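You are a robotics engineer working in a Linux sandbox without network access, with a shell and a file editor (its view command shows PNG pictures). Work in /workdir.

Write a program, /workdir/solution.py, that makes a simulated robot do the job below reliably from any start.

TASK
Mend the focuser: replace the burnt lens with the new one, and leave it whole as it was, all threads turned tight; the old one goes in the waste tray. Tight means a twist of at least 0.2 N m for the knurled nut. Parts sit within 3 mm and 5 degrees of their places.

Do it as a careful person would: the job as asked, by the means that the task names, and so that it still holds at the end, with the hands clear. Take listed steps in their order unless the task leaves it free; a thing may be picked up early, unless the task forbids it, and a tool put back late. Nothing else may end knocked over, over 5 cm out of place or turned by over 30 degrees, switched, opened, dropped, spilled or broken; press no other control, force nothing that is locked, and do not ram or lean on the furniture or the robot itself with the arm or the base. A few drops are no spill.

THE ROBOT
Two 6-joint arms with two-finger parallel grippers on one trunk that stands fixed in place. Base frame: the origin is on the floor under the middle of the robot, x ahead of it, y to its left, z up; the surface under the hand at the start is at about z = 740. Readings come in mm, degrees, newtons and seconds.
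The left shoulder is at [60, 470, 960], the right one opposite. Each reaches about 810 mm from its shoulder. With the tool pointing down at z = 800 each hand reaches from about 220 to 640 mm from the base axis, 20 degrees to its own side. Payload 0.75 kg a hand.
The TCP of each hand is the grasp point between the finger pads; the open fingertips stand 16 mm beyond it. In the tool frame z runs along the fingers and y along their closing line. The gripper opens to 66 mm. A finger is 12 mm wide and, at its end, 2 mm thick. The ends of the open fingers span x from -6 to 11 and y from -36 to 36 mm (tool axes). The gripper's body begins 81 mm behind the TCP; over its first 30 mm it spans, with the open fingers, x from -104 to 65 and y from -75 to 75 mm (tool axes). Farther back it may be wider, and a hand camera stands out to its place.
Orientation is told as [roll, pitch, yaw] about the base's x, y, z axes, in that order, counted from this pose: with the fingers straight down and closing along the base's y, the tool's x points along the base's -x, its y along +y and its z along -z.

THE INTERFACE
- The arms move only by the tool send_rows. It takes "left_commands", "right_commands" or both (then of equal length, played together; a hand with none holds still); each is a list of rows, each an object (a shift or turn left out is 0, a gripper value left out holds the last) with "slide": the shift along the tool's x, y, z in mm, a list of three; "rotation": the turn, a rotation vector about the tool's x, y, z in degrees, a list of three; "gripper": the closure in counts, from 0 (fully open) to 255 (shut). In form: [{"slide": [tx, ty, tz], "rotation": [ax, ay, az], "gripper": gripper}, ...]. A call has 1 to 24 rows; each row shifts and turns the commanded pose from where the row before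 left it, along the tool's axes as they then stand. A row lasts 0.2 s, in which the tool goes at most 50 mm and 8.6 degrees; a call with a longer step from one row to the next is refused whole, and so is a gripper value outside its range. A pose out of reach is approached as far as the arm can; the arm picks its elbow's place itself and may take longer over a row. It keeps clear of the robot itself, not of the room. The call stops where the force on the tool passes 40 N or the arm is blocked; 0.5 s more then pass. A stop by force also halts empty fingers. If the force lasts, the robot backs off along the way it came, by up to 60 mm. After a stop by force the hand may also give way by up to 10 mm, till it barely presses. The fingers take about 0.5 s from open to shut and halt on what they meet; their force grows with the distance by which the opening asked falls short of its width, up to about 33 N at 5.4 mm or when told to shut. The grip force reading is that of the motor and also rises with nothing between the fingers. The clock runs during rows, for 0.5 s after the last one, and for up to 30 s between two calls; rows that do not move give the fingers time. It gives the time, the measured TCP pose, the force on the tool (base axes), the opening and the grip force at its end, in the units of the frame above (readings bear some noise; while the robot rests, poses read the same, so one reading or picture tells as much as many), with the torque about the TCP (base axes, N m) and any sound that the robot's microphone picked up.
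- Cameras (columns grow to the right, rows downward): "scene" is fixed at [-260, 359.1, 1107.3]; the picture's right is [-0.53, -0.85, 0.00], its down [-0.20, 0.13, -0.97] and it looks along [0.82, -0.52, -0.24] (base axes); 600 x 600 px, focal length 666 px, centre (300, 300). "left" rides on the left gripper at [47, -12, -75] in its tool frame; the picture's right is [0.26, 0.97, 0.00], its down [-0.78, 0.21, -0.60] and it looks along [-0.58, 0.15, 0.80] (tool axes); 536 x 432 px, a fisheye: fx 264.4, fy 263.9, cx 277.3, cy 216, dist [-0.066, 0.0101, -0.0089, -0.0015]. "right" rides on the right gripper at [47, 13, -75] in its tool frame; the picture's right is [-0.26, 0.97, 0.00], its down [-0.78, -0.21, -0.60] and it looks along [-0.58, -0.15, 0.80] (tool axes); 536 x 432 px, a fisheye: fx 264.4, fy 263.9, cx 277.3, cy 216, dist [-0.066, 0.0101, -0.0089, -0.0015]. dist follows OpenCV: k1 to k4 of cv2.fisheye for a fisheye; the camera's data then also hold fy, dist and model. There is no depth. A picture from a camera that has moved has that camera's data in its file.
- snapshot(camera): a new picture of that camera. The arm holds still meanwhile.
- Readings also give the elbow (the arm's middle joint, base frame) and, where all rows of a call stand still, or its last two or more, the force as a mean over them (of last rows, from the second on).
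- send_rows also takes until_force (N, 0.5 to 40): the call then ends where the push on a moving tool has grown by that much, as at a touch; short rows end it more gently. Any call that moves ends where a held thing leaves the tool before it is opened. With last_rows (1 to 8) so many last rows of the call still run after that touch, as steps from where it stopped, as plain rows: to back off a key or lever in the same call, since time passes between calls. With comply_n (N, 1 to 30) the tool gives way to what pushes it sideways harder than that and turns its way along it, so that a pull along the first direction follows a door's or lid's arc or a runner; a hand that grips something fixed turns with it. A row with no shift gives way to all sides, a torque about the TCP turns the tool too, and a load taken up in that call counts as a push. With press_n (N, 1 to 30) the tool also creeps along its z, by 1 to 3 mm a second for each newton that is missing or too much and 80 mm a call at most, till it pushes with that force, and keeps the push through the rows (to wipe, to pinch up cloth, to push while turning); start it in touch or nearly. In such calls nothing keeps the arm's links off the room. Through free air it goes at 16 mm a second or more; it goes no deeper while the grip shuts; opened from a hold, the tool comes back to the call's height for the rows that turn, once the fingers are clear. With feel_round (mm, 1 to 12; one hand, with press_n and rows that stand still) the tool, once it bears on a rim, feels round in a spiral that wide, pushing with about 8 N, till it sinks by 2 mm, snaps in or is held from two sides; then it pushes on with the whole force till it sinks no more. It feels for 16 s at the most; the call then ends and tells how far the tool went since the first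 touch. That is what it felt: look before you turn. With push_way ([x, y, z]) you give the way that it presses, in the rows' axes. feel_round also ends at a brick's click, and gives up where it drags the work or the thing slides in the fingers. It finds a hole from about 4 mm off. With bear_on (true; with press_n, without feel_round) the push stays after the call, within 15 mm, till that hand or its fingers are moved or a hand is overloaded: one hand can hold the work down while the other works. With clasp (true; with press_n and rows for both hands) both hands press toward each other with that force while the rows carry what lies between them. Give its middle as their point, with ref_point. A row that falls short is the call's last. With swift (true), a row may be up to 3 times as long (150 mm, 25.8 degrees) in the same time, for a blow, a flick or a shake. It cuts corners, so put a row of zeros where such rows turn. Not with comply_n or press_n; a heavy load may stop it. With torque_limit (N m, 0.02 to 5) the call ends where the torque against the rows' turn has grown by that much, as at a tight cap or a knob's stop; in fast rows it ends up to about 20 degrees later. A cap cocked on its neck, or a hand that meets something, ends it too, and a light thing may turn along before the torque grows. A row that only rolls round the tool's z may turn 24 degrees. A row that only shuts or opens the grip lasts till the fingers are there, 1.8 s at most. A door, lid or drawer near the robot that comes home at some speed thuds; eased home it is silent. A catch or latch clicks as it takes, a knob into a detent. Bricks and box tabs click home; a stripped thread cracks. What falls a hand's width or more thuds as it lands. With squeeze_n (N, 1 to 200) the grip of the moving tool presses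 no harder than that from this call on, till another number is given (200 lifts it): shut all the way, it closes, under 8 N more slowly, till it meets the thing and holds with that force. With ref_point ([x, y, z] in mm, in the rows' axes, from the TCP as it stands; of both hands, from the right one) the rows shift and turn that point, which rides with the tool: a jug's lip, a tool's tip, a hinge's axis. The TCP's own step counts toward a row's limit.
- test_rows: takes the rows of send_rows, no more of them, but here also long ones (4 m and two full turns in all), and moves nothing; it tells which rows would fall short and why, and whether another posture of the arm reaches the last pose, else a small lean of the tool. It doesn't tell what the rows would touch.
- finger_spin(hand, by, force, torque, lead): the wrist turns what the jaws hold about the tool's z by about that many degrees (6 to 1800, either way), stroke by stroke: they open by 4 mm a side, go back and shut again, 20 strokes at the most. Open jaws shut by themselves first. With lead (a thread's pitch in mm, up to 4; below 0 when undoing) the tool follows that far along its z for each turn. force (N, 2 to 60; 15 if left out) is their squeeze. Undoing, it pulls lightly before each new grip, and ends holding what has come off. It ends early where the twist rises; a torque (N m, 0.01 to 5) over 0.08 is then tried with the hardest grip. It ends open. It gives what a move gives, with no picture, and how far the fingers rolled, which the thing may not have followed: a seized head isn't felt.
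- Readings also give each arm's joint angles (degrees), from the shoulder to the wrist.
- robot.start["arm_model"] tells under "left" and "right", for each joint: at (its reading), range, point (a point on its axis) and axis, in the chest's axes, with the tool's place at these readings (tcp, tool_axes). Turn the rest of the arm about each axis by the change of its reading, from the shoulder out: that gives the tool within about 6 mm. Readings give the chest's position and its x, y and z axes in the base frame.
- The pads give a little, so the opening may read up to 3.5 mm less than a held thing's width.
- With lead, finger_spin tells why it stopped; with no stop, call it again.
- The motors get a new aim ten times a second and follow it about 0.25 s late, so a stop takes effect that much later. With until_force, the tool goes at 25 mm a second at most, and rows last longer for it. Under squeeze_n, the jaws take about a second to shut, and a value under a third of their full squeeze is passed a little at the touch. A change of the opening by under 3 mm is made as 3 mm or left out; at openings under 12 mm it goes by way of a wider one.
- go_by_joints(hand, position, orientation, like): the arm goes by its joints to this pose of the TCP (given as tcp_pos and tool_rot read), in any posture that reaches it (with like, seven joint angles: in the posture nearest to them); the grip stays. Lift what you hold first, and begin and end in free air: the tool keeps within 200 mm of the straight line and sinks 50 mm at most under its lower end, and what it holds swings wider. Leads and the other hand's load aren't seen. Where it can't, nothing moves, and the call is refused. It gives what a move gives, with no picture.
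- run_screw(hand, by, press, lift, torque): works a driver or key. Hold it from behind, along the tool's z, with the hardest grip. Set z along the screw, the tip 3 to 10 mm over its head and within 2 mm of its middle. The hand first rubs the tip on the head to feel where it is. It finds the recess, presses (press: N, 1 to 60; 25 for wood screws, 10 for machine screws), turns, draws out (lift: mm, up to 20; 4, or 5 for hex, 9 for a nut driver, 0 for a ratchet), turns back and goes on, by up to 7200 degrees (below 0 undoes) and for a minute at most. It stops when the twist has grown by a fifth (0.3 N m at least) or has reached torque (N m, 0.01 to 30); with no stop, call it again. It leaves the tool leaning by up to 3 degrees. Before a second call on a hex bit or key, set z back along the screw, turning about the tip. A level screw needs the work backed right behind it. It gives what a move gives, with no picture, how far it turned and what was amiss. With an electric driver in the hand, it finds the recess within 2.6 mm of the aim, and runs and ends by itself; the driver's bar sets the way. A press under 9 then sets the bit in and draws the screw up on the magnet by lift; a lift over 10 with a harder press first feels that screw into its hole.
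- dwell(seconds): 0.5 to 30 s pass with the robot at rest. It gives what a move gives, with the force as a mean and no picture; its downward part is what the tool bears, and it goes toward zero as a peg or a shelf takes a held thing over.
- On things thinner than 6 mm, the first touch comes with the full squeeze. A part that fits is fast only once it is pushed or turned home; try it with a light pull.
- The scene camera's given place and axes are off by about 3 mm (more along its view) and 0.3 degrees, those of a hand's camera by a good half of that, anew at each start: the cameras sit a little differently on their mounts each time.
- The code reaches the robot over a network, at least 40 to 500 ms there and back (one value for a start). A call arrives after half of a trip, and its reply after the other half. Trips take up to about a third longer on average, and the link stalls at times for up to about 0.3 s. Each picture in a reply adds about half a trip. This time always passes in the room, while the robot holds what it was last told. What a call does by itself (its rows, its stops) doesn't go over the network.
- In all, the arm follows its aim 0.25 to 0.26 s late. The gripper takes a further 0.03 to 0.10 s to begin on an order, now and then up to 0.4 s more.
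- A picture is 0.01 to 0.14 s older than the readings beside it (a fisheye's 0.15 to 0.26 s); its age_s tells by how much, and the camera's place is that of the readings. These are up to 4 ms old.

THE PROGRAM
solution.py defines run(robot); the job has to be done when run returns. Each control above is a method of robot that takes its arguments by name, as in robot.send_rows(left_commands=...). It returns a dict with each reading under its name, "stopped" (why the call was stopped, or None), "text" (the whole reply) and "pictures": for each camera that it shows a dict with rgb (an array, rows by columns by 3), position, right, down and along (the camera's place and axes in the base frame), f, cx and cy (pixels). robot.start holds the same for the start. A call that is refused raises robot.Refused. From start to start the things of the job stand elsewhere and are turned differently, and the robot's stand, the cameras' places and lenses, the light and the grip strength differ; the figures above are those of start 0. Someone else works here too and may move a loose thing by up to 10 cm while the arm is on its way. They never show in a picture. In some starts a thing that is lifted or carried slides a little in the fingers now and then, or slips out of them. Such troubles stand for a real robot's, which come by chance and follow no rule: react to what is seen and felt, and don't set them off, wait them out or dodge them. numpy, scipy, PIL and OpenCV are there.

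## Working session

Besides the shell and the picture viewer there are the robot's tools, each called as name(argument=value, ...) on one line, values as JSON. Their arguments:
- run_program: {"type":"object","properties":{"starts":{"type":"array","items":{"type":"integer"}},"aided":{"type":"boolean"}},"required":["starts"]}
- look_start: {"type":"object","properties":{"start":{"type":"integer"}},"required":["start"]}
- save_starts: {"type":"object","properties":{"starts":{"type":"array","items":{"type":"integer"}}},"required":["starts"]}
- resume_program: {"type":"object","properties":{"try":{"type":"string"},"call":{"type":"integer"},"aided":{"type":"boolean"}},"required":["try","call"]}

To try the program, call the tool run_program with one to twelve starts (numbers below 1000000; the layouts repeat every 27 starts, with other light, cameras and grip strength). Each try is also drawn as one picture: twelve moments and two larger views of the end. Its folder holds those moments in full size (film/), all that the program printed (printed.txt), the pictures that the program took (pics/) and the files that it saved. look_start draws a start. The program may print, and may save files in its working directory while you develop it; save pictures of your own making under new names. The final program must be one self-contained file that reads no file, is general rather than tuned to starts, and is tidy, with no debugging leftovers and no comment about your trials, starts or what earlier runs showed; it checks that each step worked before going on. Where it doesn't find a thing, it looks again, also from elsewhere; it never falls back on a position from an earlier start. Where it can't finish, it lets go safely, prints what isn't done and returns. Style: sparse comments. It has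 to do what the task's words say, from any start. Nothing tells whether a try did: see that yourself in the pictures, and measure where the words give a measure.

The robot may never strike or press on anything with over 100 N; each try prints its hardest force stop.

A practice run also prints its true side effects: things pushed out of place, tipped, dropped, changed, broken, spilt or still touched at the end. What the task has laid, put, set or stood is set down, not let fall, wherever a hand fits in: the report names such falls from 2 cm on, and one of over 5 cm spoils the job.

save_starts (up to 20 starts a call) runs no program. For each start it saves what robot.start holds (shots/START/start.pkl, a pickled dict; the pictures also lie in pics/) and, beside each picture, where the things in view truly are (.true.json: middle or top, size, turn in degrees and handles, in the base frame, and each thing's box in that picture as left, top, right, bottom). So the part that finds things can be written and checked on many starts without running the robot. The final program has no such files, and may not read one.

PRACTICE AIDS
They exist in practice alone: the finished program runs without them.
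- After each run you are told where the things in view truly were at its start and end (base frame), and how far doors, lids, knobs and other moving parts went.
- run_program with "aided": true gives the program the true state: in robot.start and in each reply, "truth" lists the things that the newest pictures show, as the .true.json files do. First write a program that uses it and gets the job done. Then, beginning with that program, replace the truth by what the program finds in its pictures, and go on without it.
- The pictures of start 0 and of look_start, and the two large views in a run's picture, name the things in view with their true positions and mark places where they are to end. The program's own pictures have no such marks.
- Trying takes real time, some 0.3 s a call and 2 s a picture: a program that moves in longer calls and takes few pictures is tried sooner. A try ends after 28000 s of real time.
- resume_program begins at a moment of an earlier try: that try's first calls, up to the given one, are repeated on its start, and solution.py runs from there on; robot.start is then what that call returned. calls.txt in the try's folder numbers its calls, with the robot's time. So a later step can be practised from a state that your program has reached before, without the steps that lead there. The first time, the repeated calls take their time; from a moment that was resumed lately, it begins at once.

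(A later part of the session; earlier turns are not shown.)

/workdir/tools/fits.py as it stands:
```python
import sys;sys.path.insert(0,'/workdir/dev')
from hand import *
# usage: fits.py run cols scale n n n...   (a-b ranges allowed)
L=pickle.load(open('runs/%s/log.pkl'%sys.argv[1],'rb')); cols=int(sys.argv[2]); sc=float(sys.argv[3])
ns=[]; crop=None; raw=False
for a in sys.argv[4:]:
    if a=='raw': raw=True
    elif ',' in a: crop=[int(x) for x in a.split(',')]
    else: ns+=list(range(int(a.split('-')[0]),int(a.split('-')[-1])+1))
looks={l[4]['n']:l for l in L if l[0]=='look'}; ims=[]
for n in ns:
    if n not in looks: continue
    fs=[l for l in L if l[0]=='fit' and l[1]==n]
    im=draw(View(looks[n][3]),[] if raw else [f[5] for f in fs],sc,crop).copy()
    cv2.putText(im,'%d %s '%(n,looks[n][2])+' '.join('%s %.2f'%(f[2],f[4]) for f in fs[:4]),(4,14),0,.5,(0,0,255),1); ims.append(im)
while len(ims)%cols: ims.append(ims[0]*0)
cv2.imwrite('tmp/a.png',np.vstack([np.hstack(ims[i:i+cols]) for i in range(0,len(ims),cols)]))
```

```bash
cd /workdir; grep -E "^[0-9/]+ (draw off|moved|hauled|tipped|dwelt|trace|seek|calibrated|TROUBLE)" runs/050_start25/notes.txt | cut -c1-200 | head -80
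```

```text
16/7 seek stand 1.64 (array([ 412.83, -137.34,  744.51]), 120, 3)
25/11 calibrated [ 2.64  1.3  -5.05  0.15  0.01] [  -0.    411.85 -123.36  740.59] [ 0.64 -1.83] 116.3 10.7
25/11 seek tray 1.69 (array([461.2 , 156.66, 711.52]), 123, 2)
25/11 seek lens 0 False
25/11 trace 305 0.92 [-72. -34.] -12 tilt 1.9 [S 410,-117 y-63 t3 L 67,33 z5 y-11 t6]
25/11 draw off [60.  0.] [-76.8  -22.39   0.  ] [13.89 78.78  0.  ] resting False pinned True
49/13 moved [-0.8 -1.8 -3.5] 47.4 [S 469,-116 y-62 t3 L 69,34 z5 y-9 t6]
49/13 dwelt [S 463,-110 y-61 t2 L 74,38 z5 y-5 t6] [-5.9  5.7 -0.2] [0.23 0.4  1.21] [-3.2  1.6  1.2] 47.4 []
61/13 hauled [17.1  4.3 -3.8] 47.4 [S 387,-132 y-61 t2 L 75,37 z5 y-6 t6]
69/14 seek lens 1.32 (array([ 456.63, -185.82,  740.94]), 113, 0)
89/16 dwelt [S 394,-130 y-61 t5 L 78,43 z7 y-3 t8] [ 5.5  0.8 -1.6] [ 0.28 -0.3  -0.  ] [-0.8 -0.1 -9.8] 47.4 []
89/16 dwelt [S 395,-127 y-60 t3 L 82,41 z7 y-3 t7] [-2.4  1.2 -1.9] [0.12 0.4  0.2 ] [ -1.3   0.6 -11.2] 47.6 []
91/16 dwelt [S 400,-128 y-61 t5 L 84,43 z7 y-3 t8] [ 4.8 -0.7 -0.4] [ 0.23 -0.21 -0.1 ] [ -0.5   1.2 -16.8] 47.6 []
91/16 dwelt [S 399,-126 y-61 t5 L 87,44 z7 y-4 t8] [ 0.3  0.6 -0.2] [ 0.  -0.   0.1] [ -1.3   0.5 -10.4] 47.6 []
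92/16 dwelt [S 403,-122 y-61 t5 L 90,41 z7 y-5 t8] [ 1.7  2.8 -0.1] [-0.03 -0.36  0.1 ] [ -2.    1.3 -14.1] 47.6 []
108/17 seek lens 1.7 (array([ 483.81, -179.2 ,  741.71]), 116, 2)
108/17 draw off [60.  0.] [-65.32 -25.15   0.  ] [12.16 68.94  0.  ] resting False pinned True
132/19 moved [-2.6 -1.8 -7.6] 47.6 [S 461,-114 y-58 t2 L 91,40 z5 y-6 t6]
132/19 dwelt [S 459,-112 y-56 t2 L 94,41 z5 y-8 t6] [-0.6  2.6 -0.2] [-0.  -0.2  1.3] [ 0.6  1.4 -4.8] 47.6 []
142/19 hauled [20.5  7.5 -5.5] 47.6 [S 399,-137 y-57 t2 L 95,39 z5 y-8 t6]
150/20 seek lens 1.69 (array([ 484.  , -201.33,  742.89]), 114, 1)
171/22 dwelt [S 410,-124 y-56 t2 L 98,40 z7 y-9 t7] [ 0.9  5.1 -3.5] [0.58 0.01 0.1 ] [-4.1  0.  -9.2] 48.3 []
174/22 dwelt [S 408,-129 y-57 t2 L 109,61 z7 y-90 t15] [ 2.1 -2.1  0.2] [-0.34 -0.22 -0.  ] [-1.2  0.7 -2.4] 48.3 []
175/22 dwelt [S 409,-128 y-57 t3 L 110,59 z7 y-90 t15] [0.6 0.8 0.4] [-0.28  0.07 -0.2 ] [-2.3 -2.  -7.8] 48.3 []
178/22 dwelt [S 411,-126 y-58 t4 L 109,60 z7 y-90 t14] [1.7 1.9 0.4] [-0.01  0.02 -0.5 ] [-7.7 -7.6 -7.6] 48.1 []
178/22 dwelt [S 410,-125 y-58 t4 L 110,61 z7 y89 t14] [ 0.4  0.5 -0.2] [ 0.1  -0.17 -0.1 ] [-6.4 -5.8 -8.7] 47.8 []
193/23 seek lens 1.57 (array([ 519.04, -192.62,  741.68]), 30, 1)
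193/23 draw off [  0. -30.] [-19.45  15.7    0.  ] [23.49  8.55  0.  ] resting False pinned False
215/25 moved [ 1.5 -0.1 -8.3] 47.4 [S 417,-163 y-57 t0 L 106,74 z0 y-78 t0]
222/25 hauled [  4.6  -6.5 -10.9] 47.4 [S 387,-137 y-58 t0 L 143,87 z0 y-77 t0]
230/26 seek lens 1.84 (array([ 535.51, -216.97,  737.44]), 44, 3)
251/28 dwelt [S 388,-135 y-58 t8 L 143,85 z0 y-77 t0] [1.  1.8 0. ] [-0.18 -0.09 -0.4 ] [ -9.9 -15.5   1.3] 47.6 []
251/28 dwelt [S 387,-134 y-58 t7 L 145,86 z0 y-77 t0] [ 0.2  1.  -0.3] [ 0.1  -0.16 -0.3 ] [ -7.2 -12.1   0.9] 47.6 []
254/28 dwelt [S 391,-131 y-58 t8 L 145,81 z0 y-77 t0] [1.4 1.  0. ] [ 0.29  0.3  -0.2 ] [-9.7 -8.1 -5.6] 47.6 []
254/28 dwelt [S 391,-129 y-58 t8 L 147,80 z0 y-77 t0] [ 0.5  0.4 -0.2] [ 0.19 -0.12 -0.  ] [-8.9 -7.1 -5.3] 47.6 []
257/28 dwelt [S 396,-128 y-58 t8 L 145,75 z0 y-77 t0] [1.4 0.8 0.2] [-0.19  0.12 -0.1 ] [-10.3  -6.9  -6.6] 47.6 []
257/28 dwelt [S 396,-126 y-58 t8 L 147,74 z0 y-77 t0] [ 0.5  0.4 -0.1] [ 0.05 -0.09 -0.  ] [-7.7 -5.3 -6.4] 47.6 []
260/28 dwelt [S 400,-125 y-58 t8 L 145,70 z0 y-77 t0] [1.5 0.9 0.3] [-0.04  0.45 -0.1 ] [-10.7  -7.3  -4.7] 47.6 []
260/28 dwelt [S 401,-124 y-58 t8 L 146,69 z0 y-77 t0] [ 0.4  0.6 -0.2] [ 0.05 -0.09 -0.  ] [-8.6 -6.3 -6. ] 47.6 []
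263/28 dwelt [S 407,-122 y-58 t8 L 144,62 z0 y-77 t0] [1.4 0.7 0.1] [-0.05  0.09  0.  ] [-9.9 -5.4 -8.4] 47.6 []
263/28 dwelt [S 406,-121 y-58 t8 L 145,63 z0 y-77 t0] [ 0.4  0.4 -0.3] [ 0.05 -0.09 -0.  ] [-7.8 -4.8 -6.7] 47.6 []
272/29 seek lens 1.8 (array([ 535.46, -215.6 ,  737.55]), 44, 1)
272/29 draw off [0. 0.] [-6.3  -7.77  0.  ] [-3.42  9.4   0.  ] resting False pinned False
286/31 moved [-1.9 -1.9  2. ] 47.6 [S 408,-123 y-58 t0 L 144,62 z0 y-77 t0]
288/31 hauled [14.2 17.8 -6. ] 47.6 [S 404,-127 y-58 t1 L 142,68 z0 y-77 t0]
296/32 seek lens 1.77 (array([ 535.64, -215.62,  737.85]), 44, 1)
296/32 draw off [0. 0.] [-6.33 -7.74  0.  ] [-3.42  9.4   0.  ] resting False pinned False
311/34 moved [-3.3 -1.9 -2.2] 47.6 [S 404,-128 y-58 t0 L 142,68 z0 y-77 t0]
313/34 hauled [13.7 17.1 -7.5] 47.6 [S 400,-132 y-58 t1 L 140,74 z0 y-77 t0]
321/35 seek lens 1.78 (array([ 535.29, -215.71,  737.93]), 44, 1)
321/35 draw off [0. 0.] [-4.87 -8.74  0.  ] [-5.    8.66  0.  ] resting False pinned False
335/37 moved [-3.6 -2.9 -1.9] 47.6 [S 400,-132 y-58 t0 L 140,74 z0 y-77 t0]
337/37 hauled [12.  17.4 -5.4] 47.6 [S 395,-136 y-58 t1 L 140,80 z0 y-77 t0]
345/38 seek lens 1.79 (array([ 535.52, -215.48,  737.95]), 44, 1)
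```

```bash
cd /workdir; for s in 42 15 27 21; do echo == $s; grep -E "^[0-9/]+ (draw off|moved|hauled|tipped|dwelt|calibrated|TROUBLE)" runs/050_start$s/notes.txt | cut -c1-170 | tail -${N:-26}; done
```

```text
== 42
60/15 draw off [60.  0.] [-44.88   3.33   0.  ] [ 7.81 44.32  0.  ] resting False pinned True
82/17 moved [-6.7 -3.2 -5.3] 47.6 [S 533,-291 y-85 t2 L 73,66 z5 y-9 t6]
82/17 dwelt [S 534,-290 y-84 t2 L 74,64 z5 y-9 t6] [ 0.6  0.5 -0.4] [-0.2  -0.01  0.3 ] [-2.4 -1.1 -2.4] 47.6 []
82/17 dwelt [S 534,-290 y-85 t2 L 73,66 z5 y-8 t6] [0.1 0.  0. ] [-0.  -0.  -0.1] [-1.  0. -3.] 47.6 []
82/17 dwelt [S 534,-290 y-85 t2 L 73,66 z5 y-8 t6] [0. 0. 0.] [0. 0. 0.] [-1.4 -0.7 -2.2] 47.6 []
82/17 dwelt [S 534,-290 y-85 t2 L 73,66 z5 y-8 t6] [ 0.   0.  -0.1] [0. 0. 0.] [-0.6 -0.8 -1.2] 47.6 []
82/17 dwelt [S 534,-290 y-85 t2 L 73,66 z5 y-8 t6] [0.  0.1 0. ] [-0.  -0.  -0.1] [-0.3 -0.5 -3.5] 47.6 []
89/17 hauled [21.   0.2 -5.3] 47.8 [S 492,-289 y-85 t3 L 74,64 z7 y-9 t6]
97/18 draw off [30.  0.] [-44.87   3.42   0.  ] [ 7.81 44.32  0.  ] resting False pinned True
116/20 moved [-3.6 -0.5 -6.1] 47.6 [S 518,-288 y-85 t2 L 74,66 z6 y-9 t6]
116/20 dwelt [S 518,-288 y-85 t2 L 74,66 z5 y-9 t6] [-0.1 -0.2  0. ] [ 0.11 -0.09 -0.1 ] [ 0.1  1.2 -5.1] 47.6 []
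116/20 dwelt [S 519,-287 y-84 t4 L 74,65 z5 y-9 t7] [-2.3  0.9  1.4] [-0.04  0.42  0.5 ] [-3.8 -1.6 -5.9] 47.8 []
123/20 hauled [19.7 -0.3 -6.7] 47.6 [S 478,-286 y-85 t5 L 74,64 z5 y-9 t7]
133/22 draw off [0. 0.] [-49.72  -5.28   0.  ] [ 0. 50.  0.] resting True pinned True
147/24 dwelt [S 477,-285 y-84 t5 L 75,64 z1 y-11 t1] [-0.5  2.5  1.7] [ 0.43 -0.25  0.29] [-0.4  1.6  7.8] 47.6 []
157/24 tipped [19.6  5.5 -9.6] 47.6 [S 471,-284 y-84 t15 L 76,63 z18 y-10 t11]
163/24 hauled [ 18.4   1.3 -12.3] 47.8 [S 432,-292 y-85 t16 L 74,62 z18 y-9 t12]
164/24 hauled [-17.3  -2.5   7.8] 47.9 [S 430,-292 y-84 t4 L 74,64 z0 y-10 t0]
174/26 draw off [0. 0.] [-49.65  -5.93   0.  ] [ 0. 50.  0.] resting True pinned True
198/28 tipped [15.8  8.3 -8.9] 47.8 [S 424,-292 y-82 t15 L 75,63 z17 y-10 t11]
204/28 hauled [16.5  3.  -9.8] 47.8 [S 386,-298 y-83 t16 L 76,60 z19 y-10 t12]
205/28 hauled [-18.5  -3.9  13.3] 47.8 [S 386,-298 y-83 t4 L 75,62 z0 y-10 t0]
220/32 draw off [0. 0.] [-49.57  -6.52   0.  ] [ 0. 50.  0.] resting True pinned True
244/34 tipped [ 18.    5.  -10.2] 47.3 [S 381,-298 y-82 t15 L 76,62 z18 y-10 t12]
250/34 hauled [15.1  0.4 -8.9] 47.3 [S 341,-306 y-83 t16 L 74,62 z19 y-10 t12]
251/34 hauled [-14.3  -0.6  11.4] 47.5 [S 340,-306 y-82 t4 L 73,65 z0 y-11 t0]
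== 15
81/17 dwelt [S 496,-292 y-84 t4 L 74,65 z8 y-8 t8] [ 1.3  1.1 -0.5] [-0.31  0.05 -0.4 ] [ -2.5  -0.6 -15.8] 47.9 []
83/17 dwelt [S 501,-292 y-84 t4 L 74,65 z8 y-9 t8] [ 3.8  0.2 -0.6] [ 0.12 -0.2  -0.2 ] [ -4.5  -0.4 -14.2] 47.9 []
83/17 dwelt [S 502,-292 y-84 t4 L 74,65 z8 y-9 t8] [ 0.9 -0.3 -0.6] [ 0.01 -0.1   0.1 ] [ -0.1   0.3 -14.4] 47.9 []
99/18 draw off [30.  0.] [-44.91   2.9    0.  ] [ 7.81 44.32  0.  ] resting False pinned True
119/20 moved [-3.4 -1.5 -6.6] 47.6 [S 532,-291 y-84 t2 L 73,65 z5 y-9 t6]
119/20 dwelt [S 534,-291 y-84 t2 L 73,63 z5 y-9 t6] [ 0.1 -0.1 -0.2] [-0.2  -0.02  0.1 ] [-1.6 -0.7 -4.7] 47.6 []
126/20 hauled [21.8 -1.5 -5.8] 47.7 [S 493,-291 y-84 t3 L 74,62 z7 y-9 t7]
157/23 dwelt [S 505,-298 y-82 t4 L 72,66 z8 y-8 t8] [ 3.  -3.  -3.4] [-0.33  0.15 -0.29] [-5.8  1.7 -7.1] 48.0 []
157/23 dwelt [S 509,-299 y-82 t3 L 74,65 z8 y-9 t8] [ 1.3 -2.8 -2.6] [-0.3  -0.04 -0.1 ] [ -3.2   1.9 -10.5] 48.4 []
160/23 dwelt [S 514,-294 y-84 t3 L 74,64 z8 y-9 t8] [ 2.8  2.9 -0.7] [ 0.03 -0.32 -0.4 ] [ -1.4  -2.3 -12.7] 48.5 []
160/23 dwelt [S 517,-291 y-83 t4 L 75,63 z8 y-10 t9] [-2.7  3.   0.2] [0.26 0.47 0.9 ] [-4.3 -2.5 -6.1] 49.8 []
164/23 dwelt [S 526,-294 y-83 t5 L 75,65 z2 y-10 t2] [ 3.5 -1.2  0.2] [ 0.02 -0.2  -0.1 ] [ -4.    1.2 -10.3] 50.0 []
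173/24 draw off [0. 0.] [-49.55  -6.68   0.  ] [ 0. 50.  0.] resting True pinned True
198/26 tipped [20.9  4.7 -2.6] 47.7 [S 522,-296 y-82 t16 L 73,61 z19 y-10 t12]
204/26 hauled [17.2  2.2 -9.4] 47.7 [S 479,-301 y-82 t16 L 76,63 z19 y-10 t12]
205/26 hauled [-16.9  -3.2   9.1] 47.7 [S 480,-301 y-82 t4 L 75,64 z0 y-10 t0]
243/32 dwelt [S 500,-310 y-80 t5 L 73,65 z4 y-10 t5] [ 3.5 -3.8 -3.1] [-0.12  0.07 -0.3 ] [-5.7  1.5 -7.3] 48.3 []
243/32 dwelt [S 503,-309 y-80 t5 L 74,65 z4 y-9 t4] [ 1.1 -1.3 -1.7] [-0.2  -0.03  0.  ] [-2.8  1.6 -6.6] 48.7 []
244/32 dwelt [S 507,-306 y-81 t5 L 75,64 z4 y-9 t5] [ 1.7  1.1 -0.1] [-0.1  -0.03 -0.4 ] [ -2.4  -0.2 -13.6] 48.8 []
244/32 dwelt [S 506,-306 y-81 t6 L 75,66 z4 y-9 t5] [ 0.5  0.4 -0.4] [0.  0.  0.1] [  0.6   1.6 -13.4] 48.8 []
245/32 dwelt [S 510,-306 y-81 t6 L 75,66 z5 y-9 t5] [ 3.1 -0.4 -0.6] [ 0.13 -0.18 -0.  ] [ -3.2   0.  -12.8] 48.7 []
245/32 dwelt [S 513,-309 y-81 t6 L 74,64 z5 y-9 t5] [ 1.  -0.4 -0.2] [-0.08 -0.11  0.  ] [ -2.1   0.7 -13.3] 48.7 []
247/32 dwelt [S 518,-305 y-81 t6 L 76,65 z5 y-9 t6] [ 3.8  0.5 -0.5] [ 0.14 -0.29 -0.1 ] [ -3.4  -0.1 -12.5] 48.7 []
247/32 dwelt [S 519,-308 y-81 t6 L 74,66 z5 y-8 t6] [ 0.9 -0.1 -0.6] [ 0.02 -0.09  0.2 ] [ -1.2  -0.2 -12. ] 48.7 []
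247/32 dwelt [S 521,-308 y-81 t6 L 74,64 z5 y-8 t6] [ 0.1 -0.2  0. ] [0.  0.  0.1] [ -1.9  -1.9 -11.7] 48.6 []
249/32 dwelt [S 528,-306 y-81 t6 L 75,64 z5 y-8 t6] [ 3.1  0.4 -0.3] [ 0.04 -0.3  -0.  ] [ -3.7  -0.2 -12.1] 48.6 []
== 27
23/11 calibrated [-2.25 -0.52  3.7  -0.07 -0.  ] [  -0.    528.67 -258.27  748.95] [-5.1  2.2] 88.3 6.4
23/11 draw off [0. 0.] [84.09 12.43  0.  ] [ 14.76 -83.71   0.  ] resting True pinned True
48/13 tipped [-18.2  -2.1  -6.4] 50.5 [S 543,-256 y-87 t6 L 73,-37 z5 y46 t11]
59/13 hauled [-22.2  -2.2  -8.4] 48.9 [S 626,-248 y-88 t5 L 73,-36 z4 y47 t10]
60/13 hauled [16.4  4.6  4.9] 51.6 [S 622,-251 y-91 t8 L 73,-34 z7 y48 t10]
67/14 draw off [0. 0.] [ 6.28 74.74  0.  ] [75. -0.  0.] resting True pinned True
79/16 dwelt [S 623,-254 y-92 t7 L 72,-36 z5 y47 t10] [-0.1  1.8  0.2] [ 0.51  0.37 -0.62] [2.3 0.7 3.1] 48.9 []
79/16 dwelt [S 623,-252 y-92 t7 L 74,-35 z5 y47 t10] [ 0.1  0.1 -0.2] [ 0.12  0.47 -0.36] [1.4 2.  3.2] 48.6 []
79/16 dwelt [S 623,-252 y-92 t7 L 73,-35 z5 y47 t10] [ 0.   0.2 -0.3] [ 0.    0.08 -0.04] [1.8 1.3 3.2] 48.6 []
79/16 dwelt [S 623,-253 y-92 t7 L 72,-36 z5 y47 t10] [-0.3  0.3 -0.8] [0. 0. 0.] [1.5 2.6 2.7] 48.3 []
79/16 dwelt [S 623,-253 y-92 t7 L 72,-36 z5 y48 t10] [-0.2  0.1 -0.3] [0. 0. 0.] [2.5 1.8 4.6] 48.3 []
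87/16 tipped [-15.4  -9.7  -9.5] 48.9 [S 627,-248 y-90 t7 L 72,-36 z5 y47 t10]
99/16 hauled [-13.4 -13.2  -9.2] 49.1 [S 634,-175 y-90 t7 L 74,-36 z5 y47 t10]
100/16 hauled [10.8  7.4  3.6] 49.4 [S 630,-185 y-96 t7 L 72,-37 z5 y47 t10]
108/17 draw off [-120. -120.] [11.42 74.13  0.  ] [75.  0.  0.] resting False pinned True
== 21
100/16 dwelt [S 453,-258 y-74 t4 L 67,-60 z3 y-32 t6] [-3.6 -5.3 -0.6] [-0.29  0.63 -0.49] [ 0.4  2.2 -7.5] 47.8 []
104/16 dwelt [S 458,-251 y-74 t4 L 68,-63 z4 y-35 t7] [2.5 6.8 0.5] [ 0.49 -0.28 -0.11] [-1.1  0.5 -8.6] 47.8 []
108/16 dwelt [S 448,-263 y-74 t4 L 70,-63 z4 y-36 t7] [-3.4 -6.3 -0.9] [-0.39  0.61 -0.59] [  0.7   2.1 -11.2] 47.8 []
124/17 draw off [-30.   0.] [58.08 15.06  0.  ] [ -0. -60.   0.] resting False pinned True
144/19 moved [ 5.8  4.8 -5.1] 47.2 [S 421,-265 y-75 t2 L 71,-65 z6 y-37 t7]
144/19 dwelt [S 417,-264 y-75 t1 L 73,-65 z6 y-37 t6] [-1.2  0.9  0.2] [ 0.03 -0.09  0.2 ] [ 1.9  2.7 -5.7] 47.2 []
152/19 hauled [-16.2  -3.6  -5.6] 47.5 [S 469,-249 y-75 t2 L 73,-65 z6 y-37 t6]
181/22 dwelt [S 460,-256 y-77 t3 L 75,-69 z5 y-37 t7] [-5.4 -2.6 -1.2] [-0.35  0.64  0.21] [ 1.7  3.  -6.1] 48.3 []
184/22 dwelt [S 461,-245 y-76 t3 L 77,-69 z5 y-38 t6] [1.7 7.1 0.3] [ 0.55 -0.18 -0.21] [ 0.2  3.6 -7.4] 48.3 []
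189/22 dwelt [S 456,-259 y-76 t2 L 79,-69 z5 y-36 t6] [-0.1 -3.1  0.1] [-0.1   0.38 -0.5 ] [ -0.4   2.8 -12.1] 48.6 []
194/22 dwelt [S 452,-242 y-76 t3 L 82,-67 z5 y-35 t7] [-2.6 13.1  0.6] [ 1.38 -0.2  -0.32] [ 0.5  2.8 -8. ] 48.6 []
201/22 dwelt [S 450,-261 y-77 t2 L 85,-66 z6 y-34 t6] [ 0.9 -4.2  1. ] [-0.41  0.   -0.09] [  0.9   3.  -10.9] 48.6 []
210/23 draw off [-30.   0.] [59.95  2.37  0.  ] [-10.42 -59.09   0.  ] resting False pinned True
230/25 moved [ 6.4  3.7 -4. ] 47.2 [S 424,-261 y-78 t1 L 86,-67 z6 y-34 t7]
230/25 dwelt [S 422,-259 y-78 t1 L 88,-66 z6 y-34 t6] [-0.4  2.2  0.1] [ 0.02 -0.09  0.2 ] [ 3.4  3.8 -9.5] 47.2 []
238/25 hauled [-13.   -1.4  -6.6] 47.5 [S 475,-255 y-77 t2 L 90,-64 z6 y-33 t7]
267/28 dwelt [S 473,-254 y-77 t4 L 99,-59 z5 y-20 t5] [-3. -4. -1.] [-0.27 -0.17 -0.2 ] [ 1.9  6.5 -7.7] 48.1 []
267/28 dwelt [S 473,-251 y-77 t3 L 104,-54 z5 y-13 t5] [0.2 0.  0.5] [ 0.1   0.02 -0.  ] [ 1.8  6.2 -7. ] 48.3 []
268/28 dwelt [S 467,-248 y-77 t3 L 103,-50 z5 y-6 t5] [-6.   4.8 -0.2] [0.42 0.42 0.5 ] [ 1.2  5.  -7.3] 48.3 []
273/28 dwelt [S 472,-260 y-78 t7 L 104,-45 z0 y-1 t0] [5.7 2.5 5.4] [ 0.57 -1.1  -0.12] [ 1.7  6.2 -4.8] 49.1 []
277/28 dwelt [S 468,-261 y-79 t8 L 104,-39 z0 y0 t0] [-3.4 -2.1  0. ] [ 0.03  0.3  -0.6 ] [ 8.8  3.7 -1.3] 48.3 []
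277/28 dwelt [S 466,-261 y-79 t7 L 104,-37 z0 y0 t0] [-1.6 -1.4 -0.5] [-0.31  0.44 -0.39] [ 6.4  1.8 -1.8] 48.1 []
278/28 dwelt [S 464,-262 y-78 t7 L 103,-36 z0 y-1 t0] [-0.1  0.3 -0.3] [-0.26  0.25  0.  ] [ 2.1  0.  -7. ] 48.1 []
280/28 dwelt [S 460,-262 y-78 t7 L 104,-32 z0 y-1 t0] [-2.5 -1.   0.1] [ 0.07  0.1  -0.7 ] [ 7.3  1.5 -4.3] 48.1 []
283/28 dwelt [S 458,-262 y-78 t7 L 104,-31 z0 y-1 t0] [-2.9 -0.2 -0.3] [-0.02  0.1  -0.1 ] [ 8.4  0.6 -3.8] 48.1 []
283/28 dwelt [S 455,-262 y-78 t7 L 105,-28 z0 y-1 t0] [-1.   0.  -0.1] [-0.04  0.2   0.  ] [ 6.7  0.1 -3.3] 47.8 []
```

```bash
cd /workdir; python3 tools/fits.py 050_start23 3 1 raw 31-36; for s in 1 3 9; do cat runs/049_start$s/printed.txt | cut -c1-150; done
```

```text
7 [ -72 -105] 1.1 [S 456,-302 y-55 t0 L 74,106 z0 y-13 t0] 82.9
The focuser is mended.
wall 22:44 1478
7 [-38 149] 1.7 [S 521,-83 y-16 t0 L 36,-149 z0 y-43 t0] 87.3
The focuser is mended.
wall 22:44 1605
7 [-137   13] 0.4 [S 388,-125 y-137 t0 L 134,-14 z7 y36 t8] 155.6
6 [-147   10] 0.4 [S 378,-137 y-138 t0 L 147,-9 z0 y46 t0] 186.9
The focuser is mended.
wall 22:44 1913
```

View /workdir/tmp/a.png

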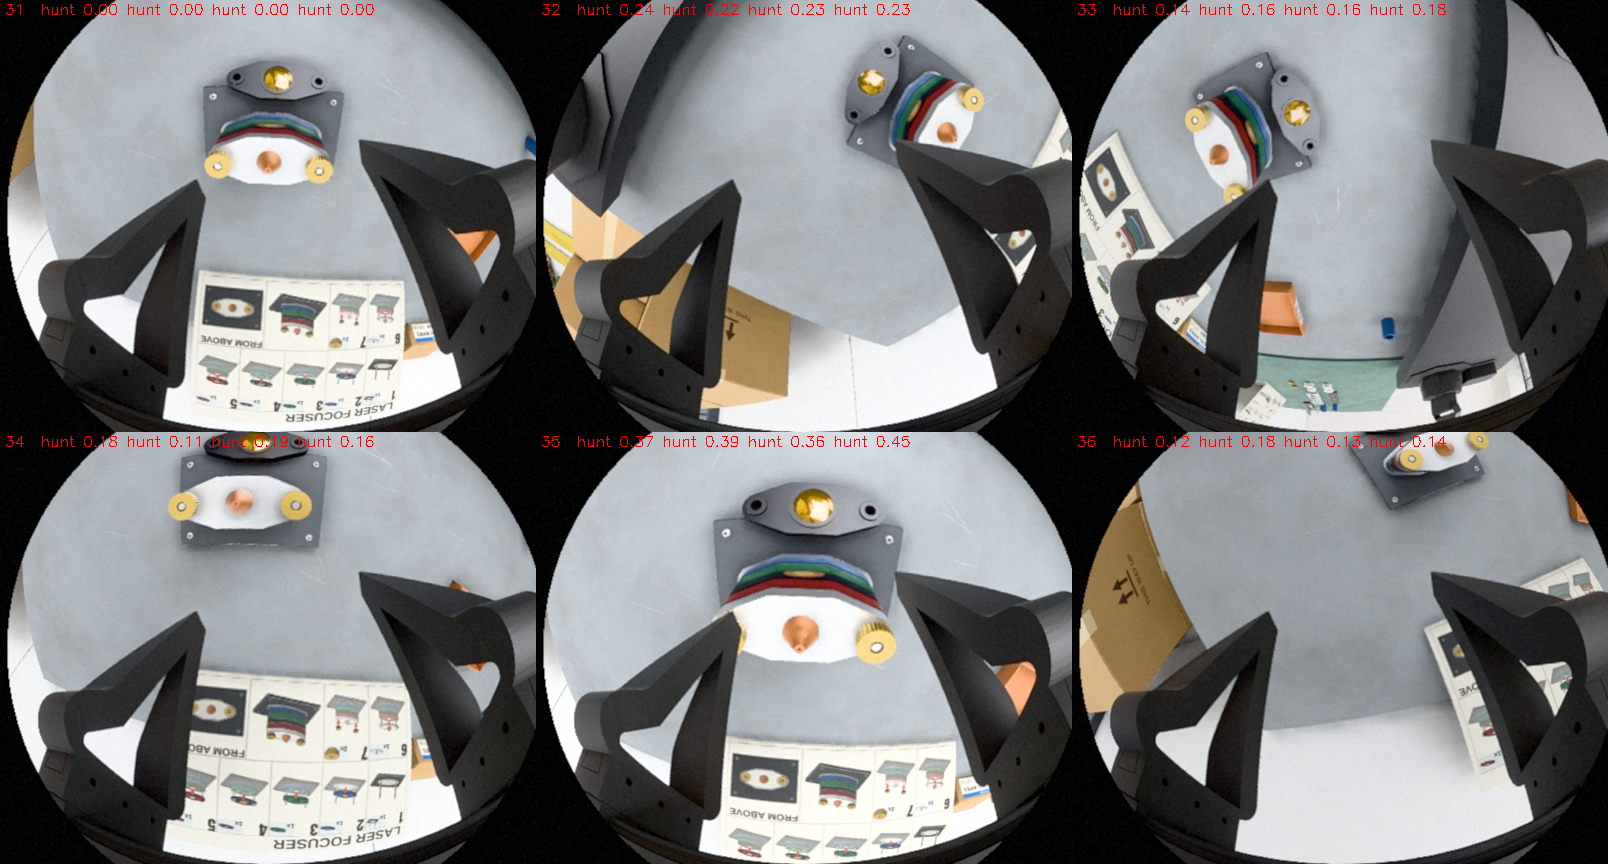

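```bash
cd /workdir; grep -nE "TROUBLE" runs/050_start26/notes.txt | head -3; grep -E " hunt nut" runs/050_start26/notes.txt | head -4 | cut -c1-120; grep -vE "see hunt|lower| hunt nut" runs/050_start4/notes.txt | grep -A42 -m1 TROUBLE | cut -c1-170; python3 tools/fits.py 050_start26 3 1 raw 37-42
```

```text
77:153/29 TROUBLE the knurled nut slipped out of the fingers
1231:177/39 TROUBLE the knurled nut cannot be found
2324:198/48 TROUBLE the knurled nut cannot be found
165/33 hunt nut -1 145 [ 375.   -490.    862.66] [(np.float64(0.0), array([ 369, -484,  863]), 90), (np.float64(0.0), ar
165/33 hunt nut -1 153 [ 375. -525.  819.] [(np.float64(0.01), array([ 375, -525,  827]), 180), (np.float64(0.0), array(
167/34 hunt nut -1 140 [ 383.29 -510.71  861.  ] [(np.float64(0.05), array([ 383, -505,  855]), 45), (np.float64(0.03), 
167/34 hunt nut -1 154 [ 375.58 -537.82  818.26] [(np.float64(0.0), array([ 376, -538,  810]), 0), (np.float64(0.0), arr
211/32 TROUBLE the knurled nut slipped out of the fingers
224/37 hunted nut 1 1.0 [ 520.34 -166.89  761.05] 12 -136 [([520.0, -170.0, 760.0], -165.0, 0), ([508.0, -302.0, 747.0], 103.0, 0)]
226/38 spot nut 1 [390. -45.] 52 seen 1.0 taken 0.0
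230/39     see nut 1 0.97 [ 521.41 -165.48  753.17] -142.4 tilt [-8.45 -6.  ] moved [-0.11  0.5  -1.04]
230/39     like 1
232/40     see nut 1 0.96 [ 520.98 -165.94  752.52] -142.4 tilt [-7.52 -5.74] moved [-0.43 -0.46 -0.65]
232/40     like 1
240/40 picked nut 1 [-1.3   1.58  4.85] 23.5
242/41     see held 0.83 [ 521.15 -168.22  774.36] -142.7 tilt [-6.87 -5.66] moved [ 0.65 -1.71 -0.99]
242/41 TROUBLE the knurled nut could not be set down
246/42     see held 0.7 [270.97 -45.62 787.77] -85.7 tilt [-0.69 -0.41] moved [ 0.3   0.03 -1.21]
252/42 put nut 1 [-0.24 -0.38  1.94] [2.8 5.1 9. ]
268/47 hunted nut 1 1.03 [271.36 -45.85 747.05] 0 45 [([275.0, -51.0, 747.0], -109.0, 0), ([508.0, -302.0, 747.0], 103.0, 0)]
271/48 spot white [ 540. -360.] 43 seen 1.0 taken 0.0
275/49     see stand 0.87 [ 466.5  -153.74  740.23] 60.1 tilt [-0.11  0.06] moved [ 0.88 -0.26 -0.19]
277/50     see stand 0.93 [ 466.71 -153.34  740.08] 60.1 tilt [-0.15  0.  ] moved [ 0.21  0.4  -0.15]
280/50   lift [-0.6 -0.5  6.5] [ 2.   3.6 -6.7]
281/50   lift [-0.6 -0.5 28.8] [ 2.6  1.8 -3.5]
282/50   lift [-1.9 -1.4 40. ] [-0.2 -0.7 -5.3]
286/51     see held 0.88 [ 541.89 -359.11  787.2 ] 42.9 tilt [-0.4  -0.49] moved [ 0.09  0.02 -0.08]
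291/51 put white [0.34 0.07 0.27] [-5.7 -0.1  5.1]
297/52 spot red [ 345. -375.] -42 seen 1.0 taken 0.0
301/53     see stand 0.96 [ 466.33 -153.79  739.54] 60.2 tilt [0.01 0.14] moved [-0.38 -0.45 -0.54]
303/54     see stand 0.89 [ 466.62 -153.54  738.89] 60.2 tilt [0.01 0.11] moved [ 0.28  0.25 -0.65]
311/54   lift [-0.9 -0.5  5. ] [ 1.   0.8 -6.1]
312/54   lift [-0.5 -0.5 27. ] [-0.6  0.2 -4.5]
313/54   lift [-0.4 -0.6 43.1] [-1.2 -1.  -5.1]
314/54   lift [-0.2 -0.3 57.1] [-1.1 -0.9 -5. ]
318/55     see held 0.91 [ 348.55 -374.84  787.41] -41.8 tilt [-0.93  0.04] moved [-0.1  -0.67  0.83]
325/55 put red [0.44 0.03 1.46] [-5.1 -1.9 10.7]
331/56 spot burnt [ 315. -150.] 81 seen 1.0 taken 0.0
335/57     see stand 0.94 [ 466.52 -153.85  739.26] 60.2 tilt [-0.05  0.12] moved [-0.1  -0.31  0.36]
337/58     see stand 0.85 [ 466.85 -153.27  739.38] 60.1 tilt [-0.13  0.03] moved [0.33 0.58 0.12]
345/58   lift [-0.6 -0.5 10.9] [-0.1 -1.1 -5.4]
346/58   lift [ 0.5  0.5 27.4] [-1.5 -1.3 -5.1]
347/58   lift [ 0.6  0.3 43.4] [-0.7 -1.6 -5.8]
348/58   lift [ 1.3  0.5 58.6] [-1.2 -0.4 -5.5]
349/58   lift [-0.2  0.2 73. ] [-0.3 -0.4 -4.9]
353/59     see held 0.92 [ 314.09 -150.55  787.03] 81.6 tilt [-0.54 -0.56] moved [-0.07  0.15  0.56]
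359/59 put burnt [-0.43  0.11  1.14] [-5.2 -6.6  7.4]
366/60     see stand 0.95 [ 466.77 -153.58  739.52] 60.1 tilt [ 0.14 -0.01] moved [-0.07 -0.32  0.14]
368/61     see stand 0.92 [ 466.77 -153.59  739.91] 60.2 tilt [ 0.05 -0.01] moved [ 0.   -0.01  0.39]
373/62     see lens 0.89 [ 438.88 -323.81  738.34] 92.1 tilt [-0.25  0.03] moved [-0.68  1.76 -0.38]
```

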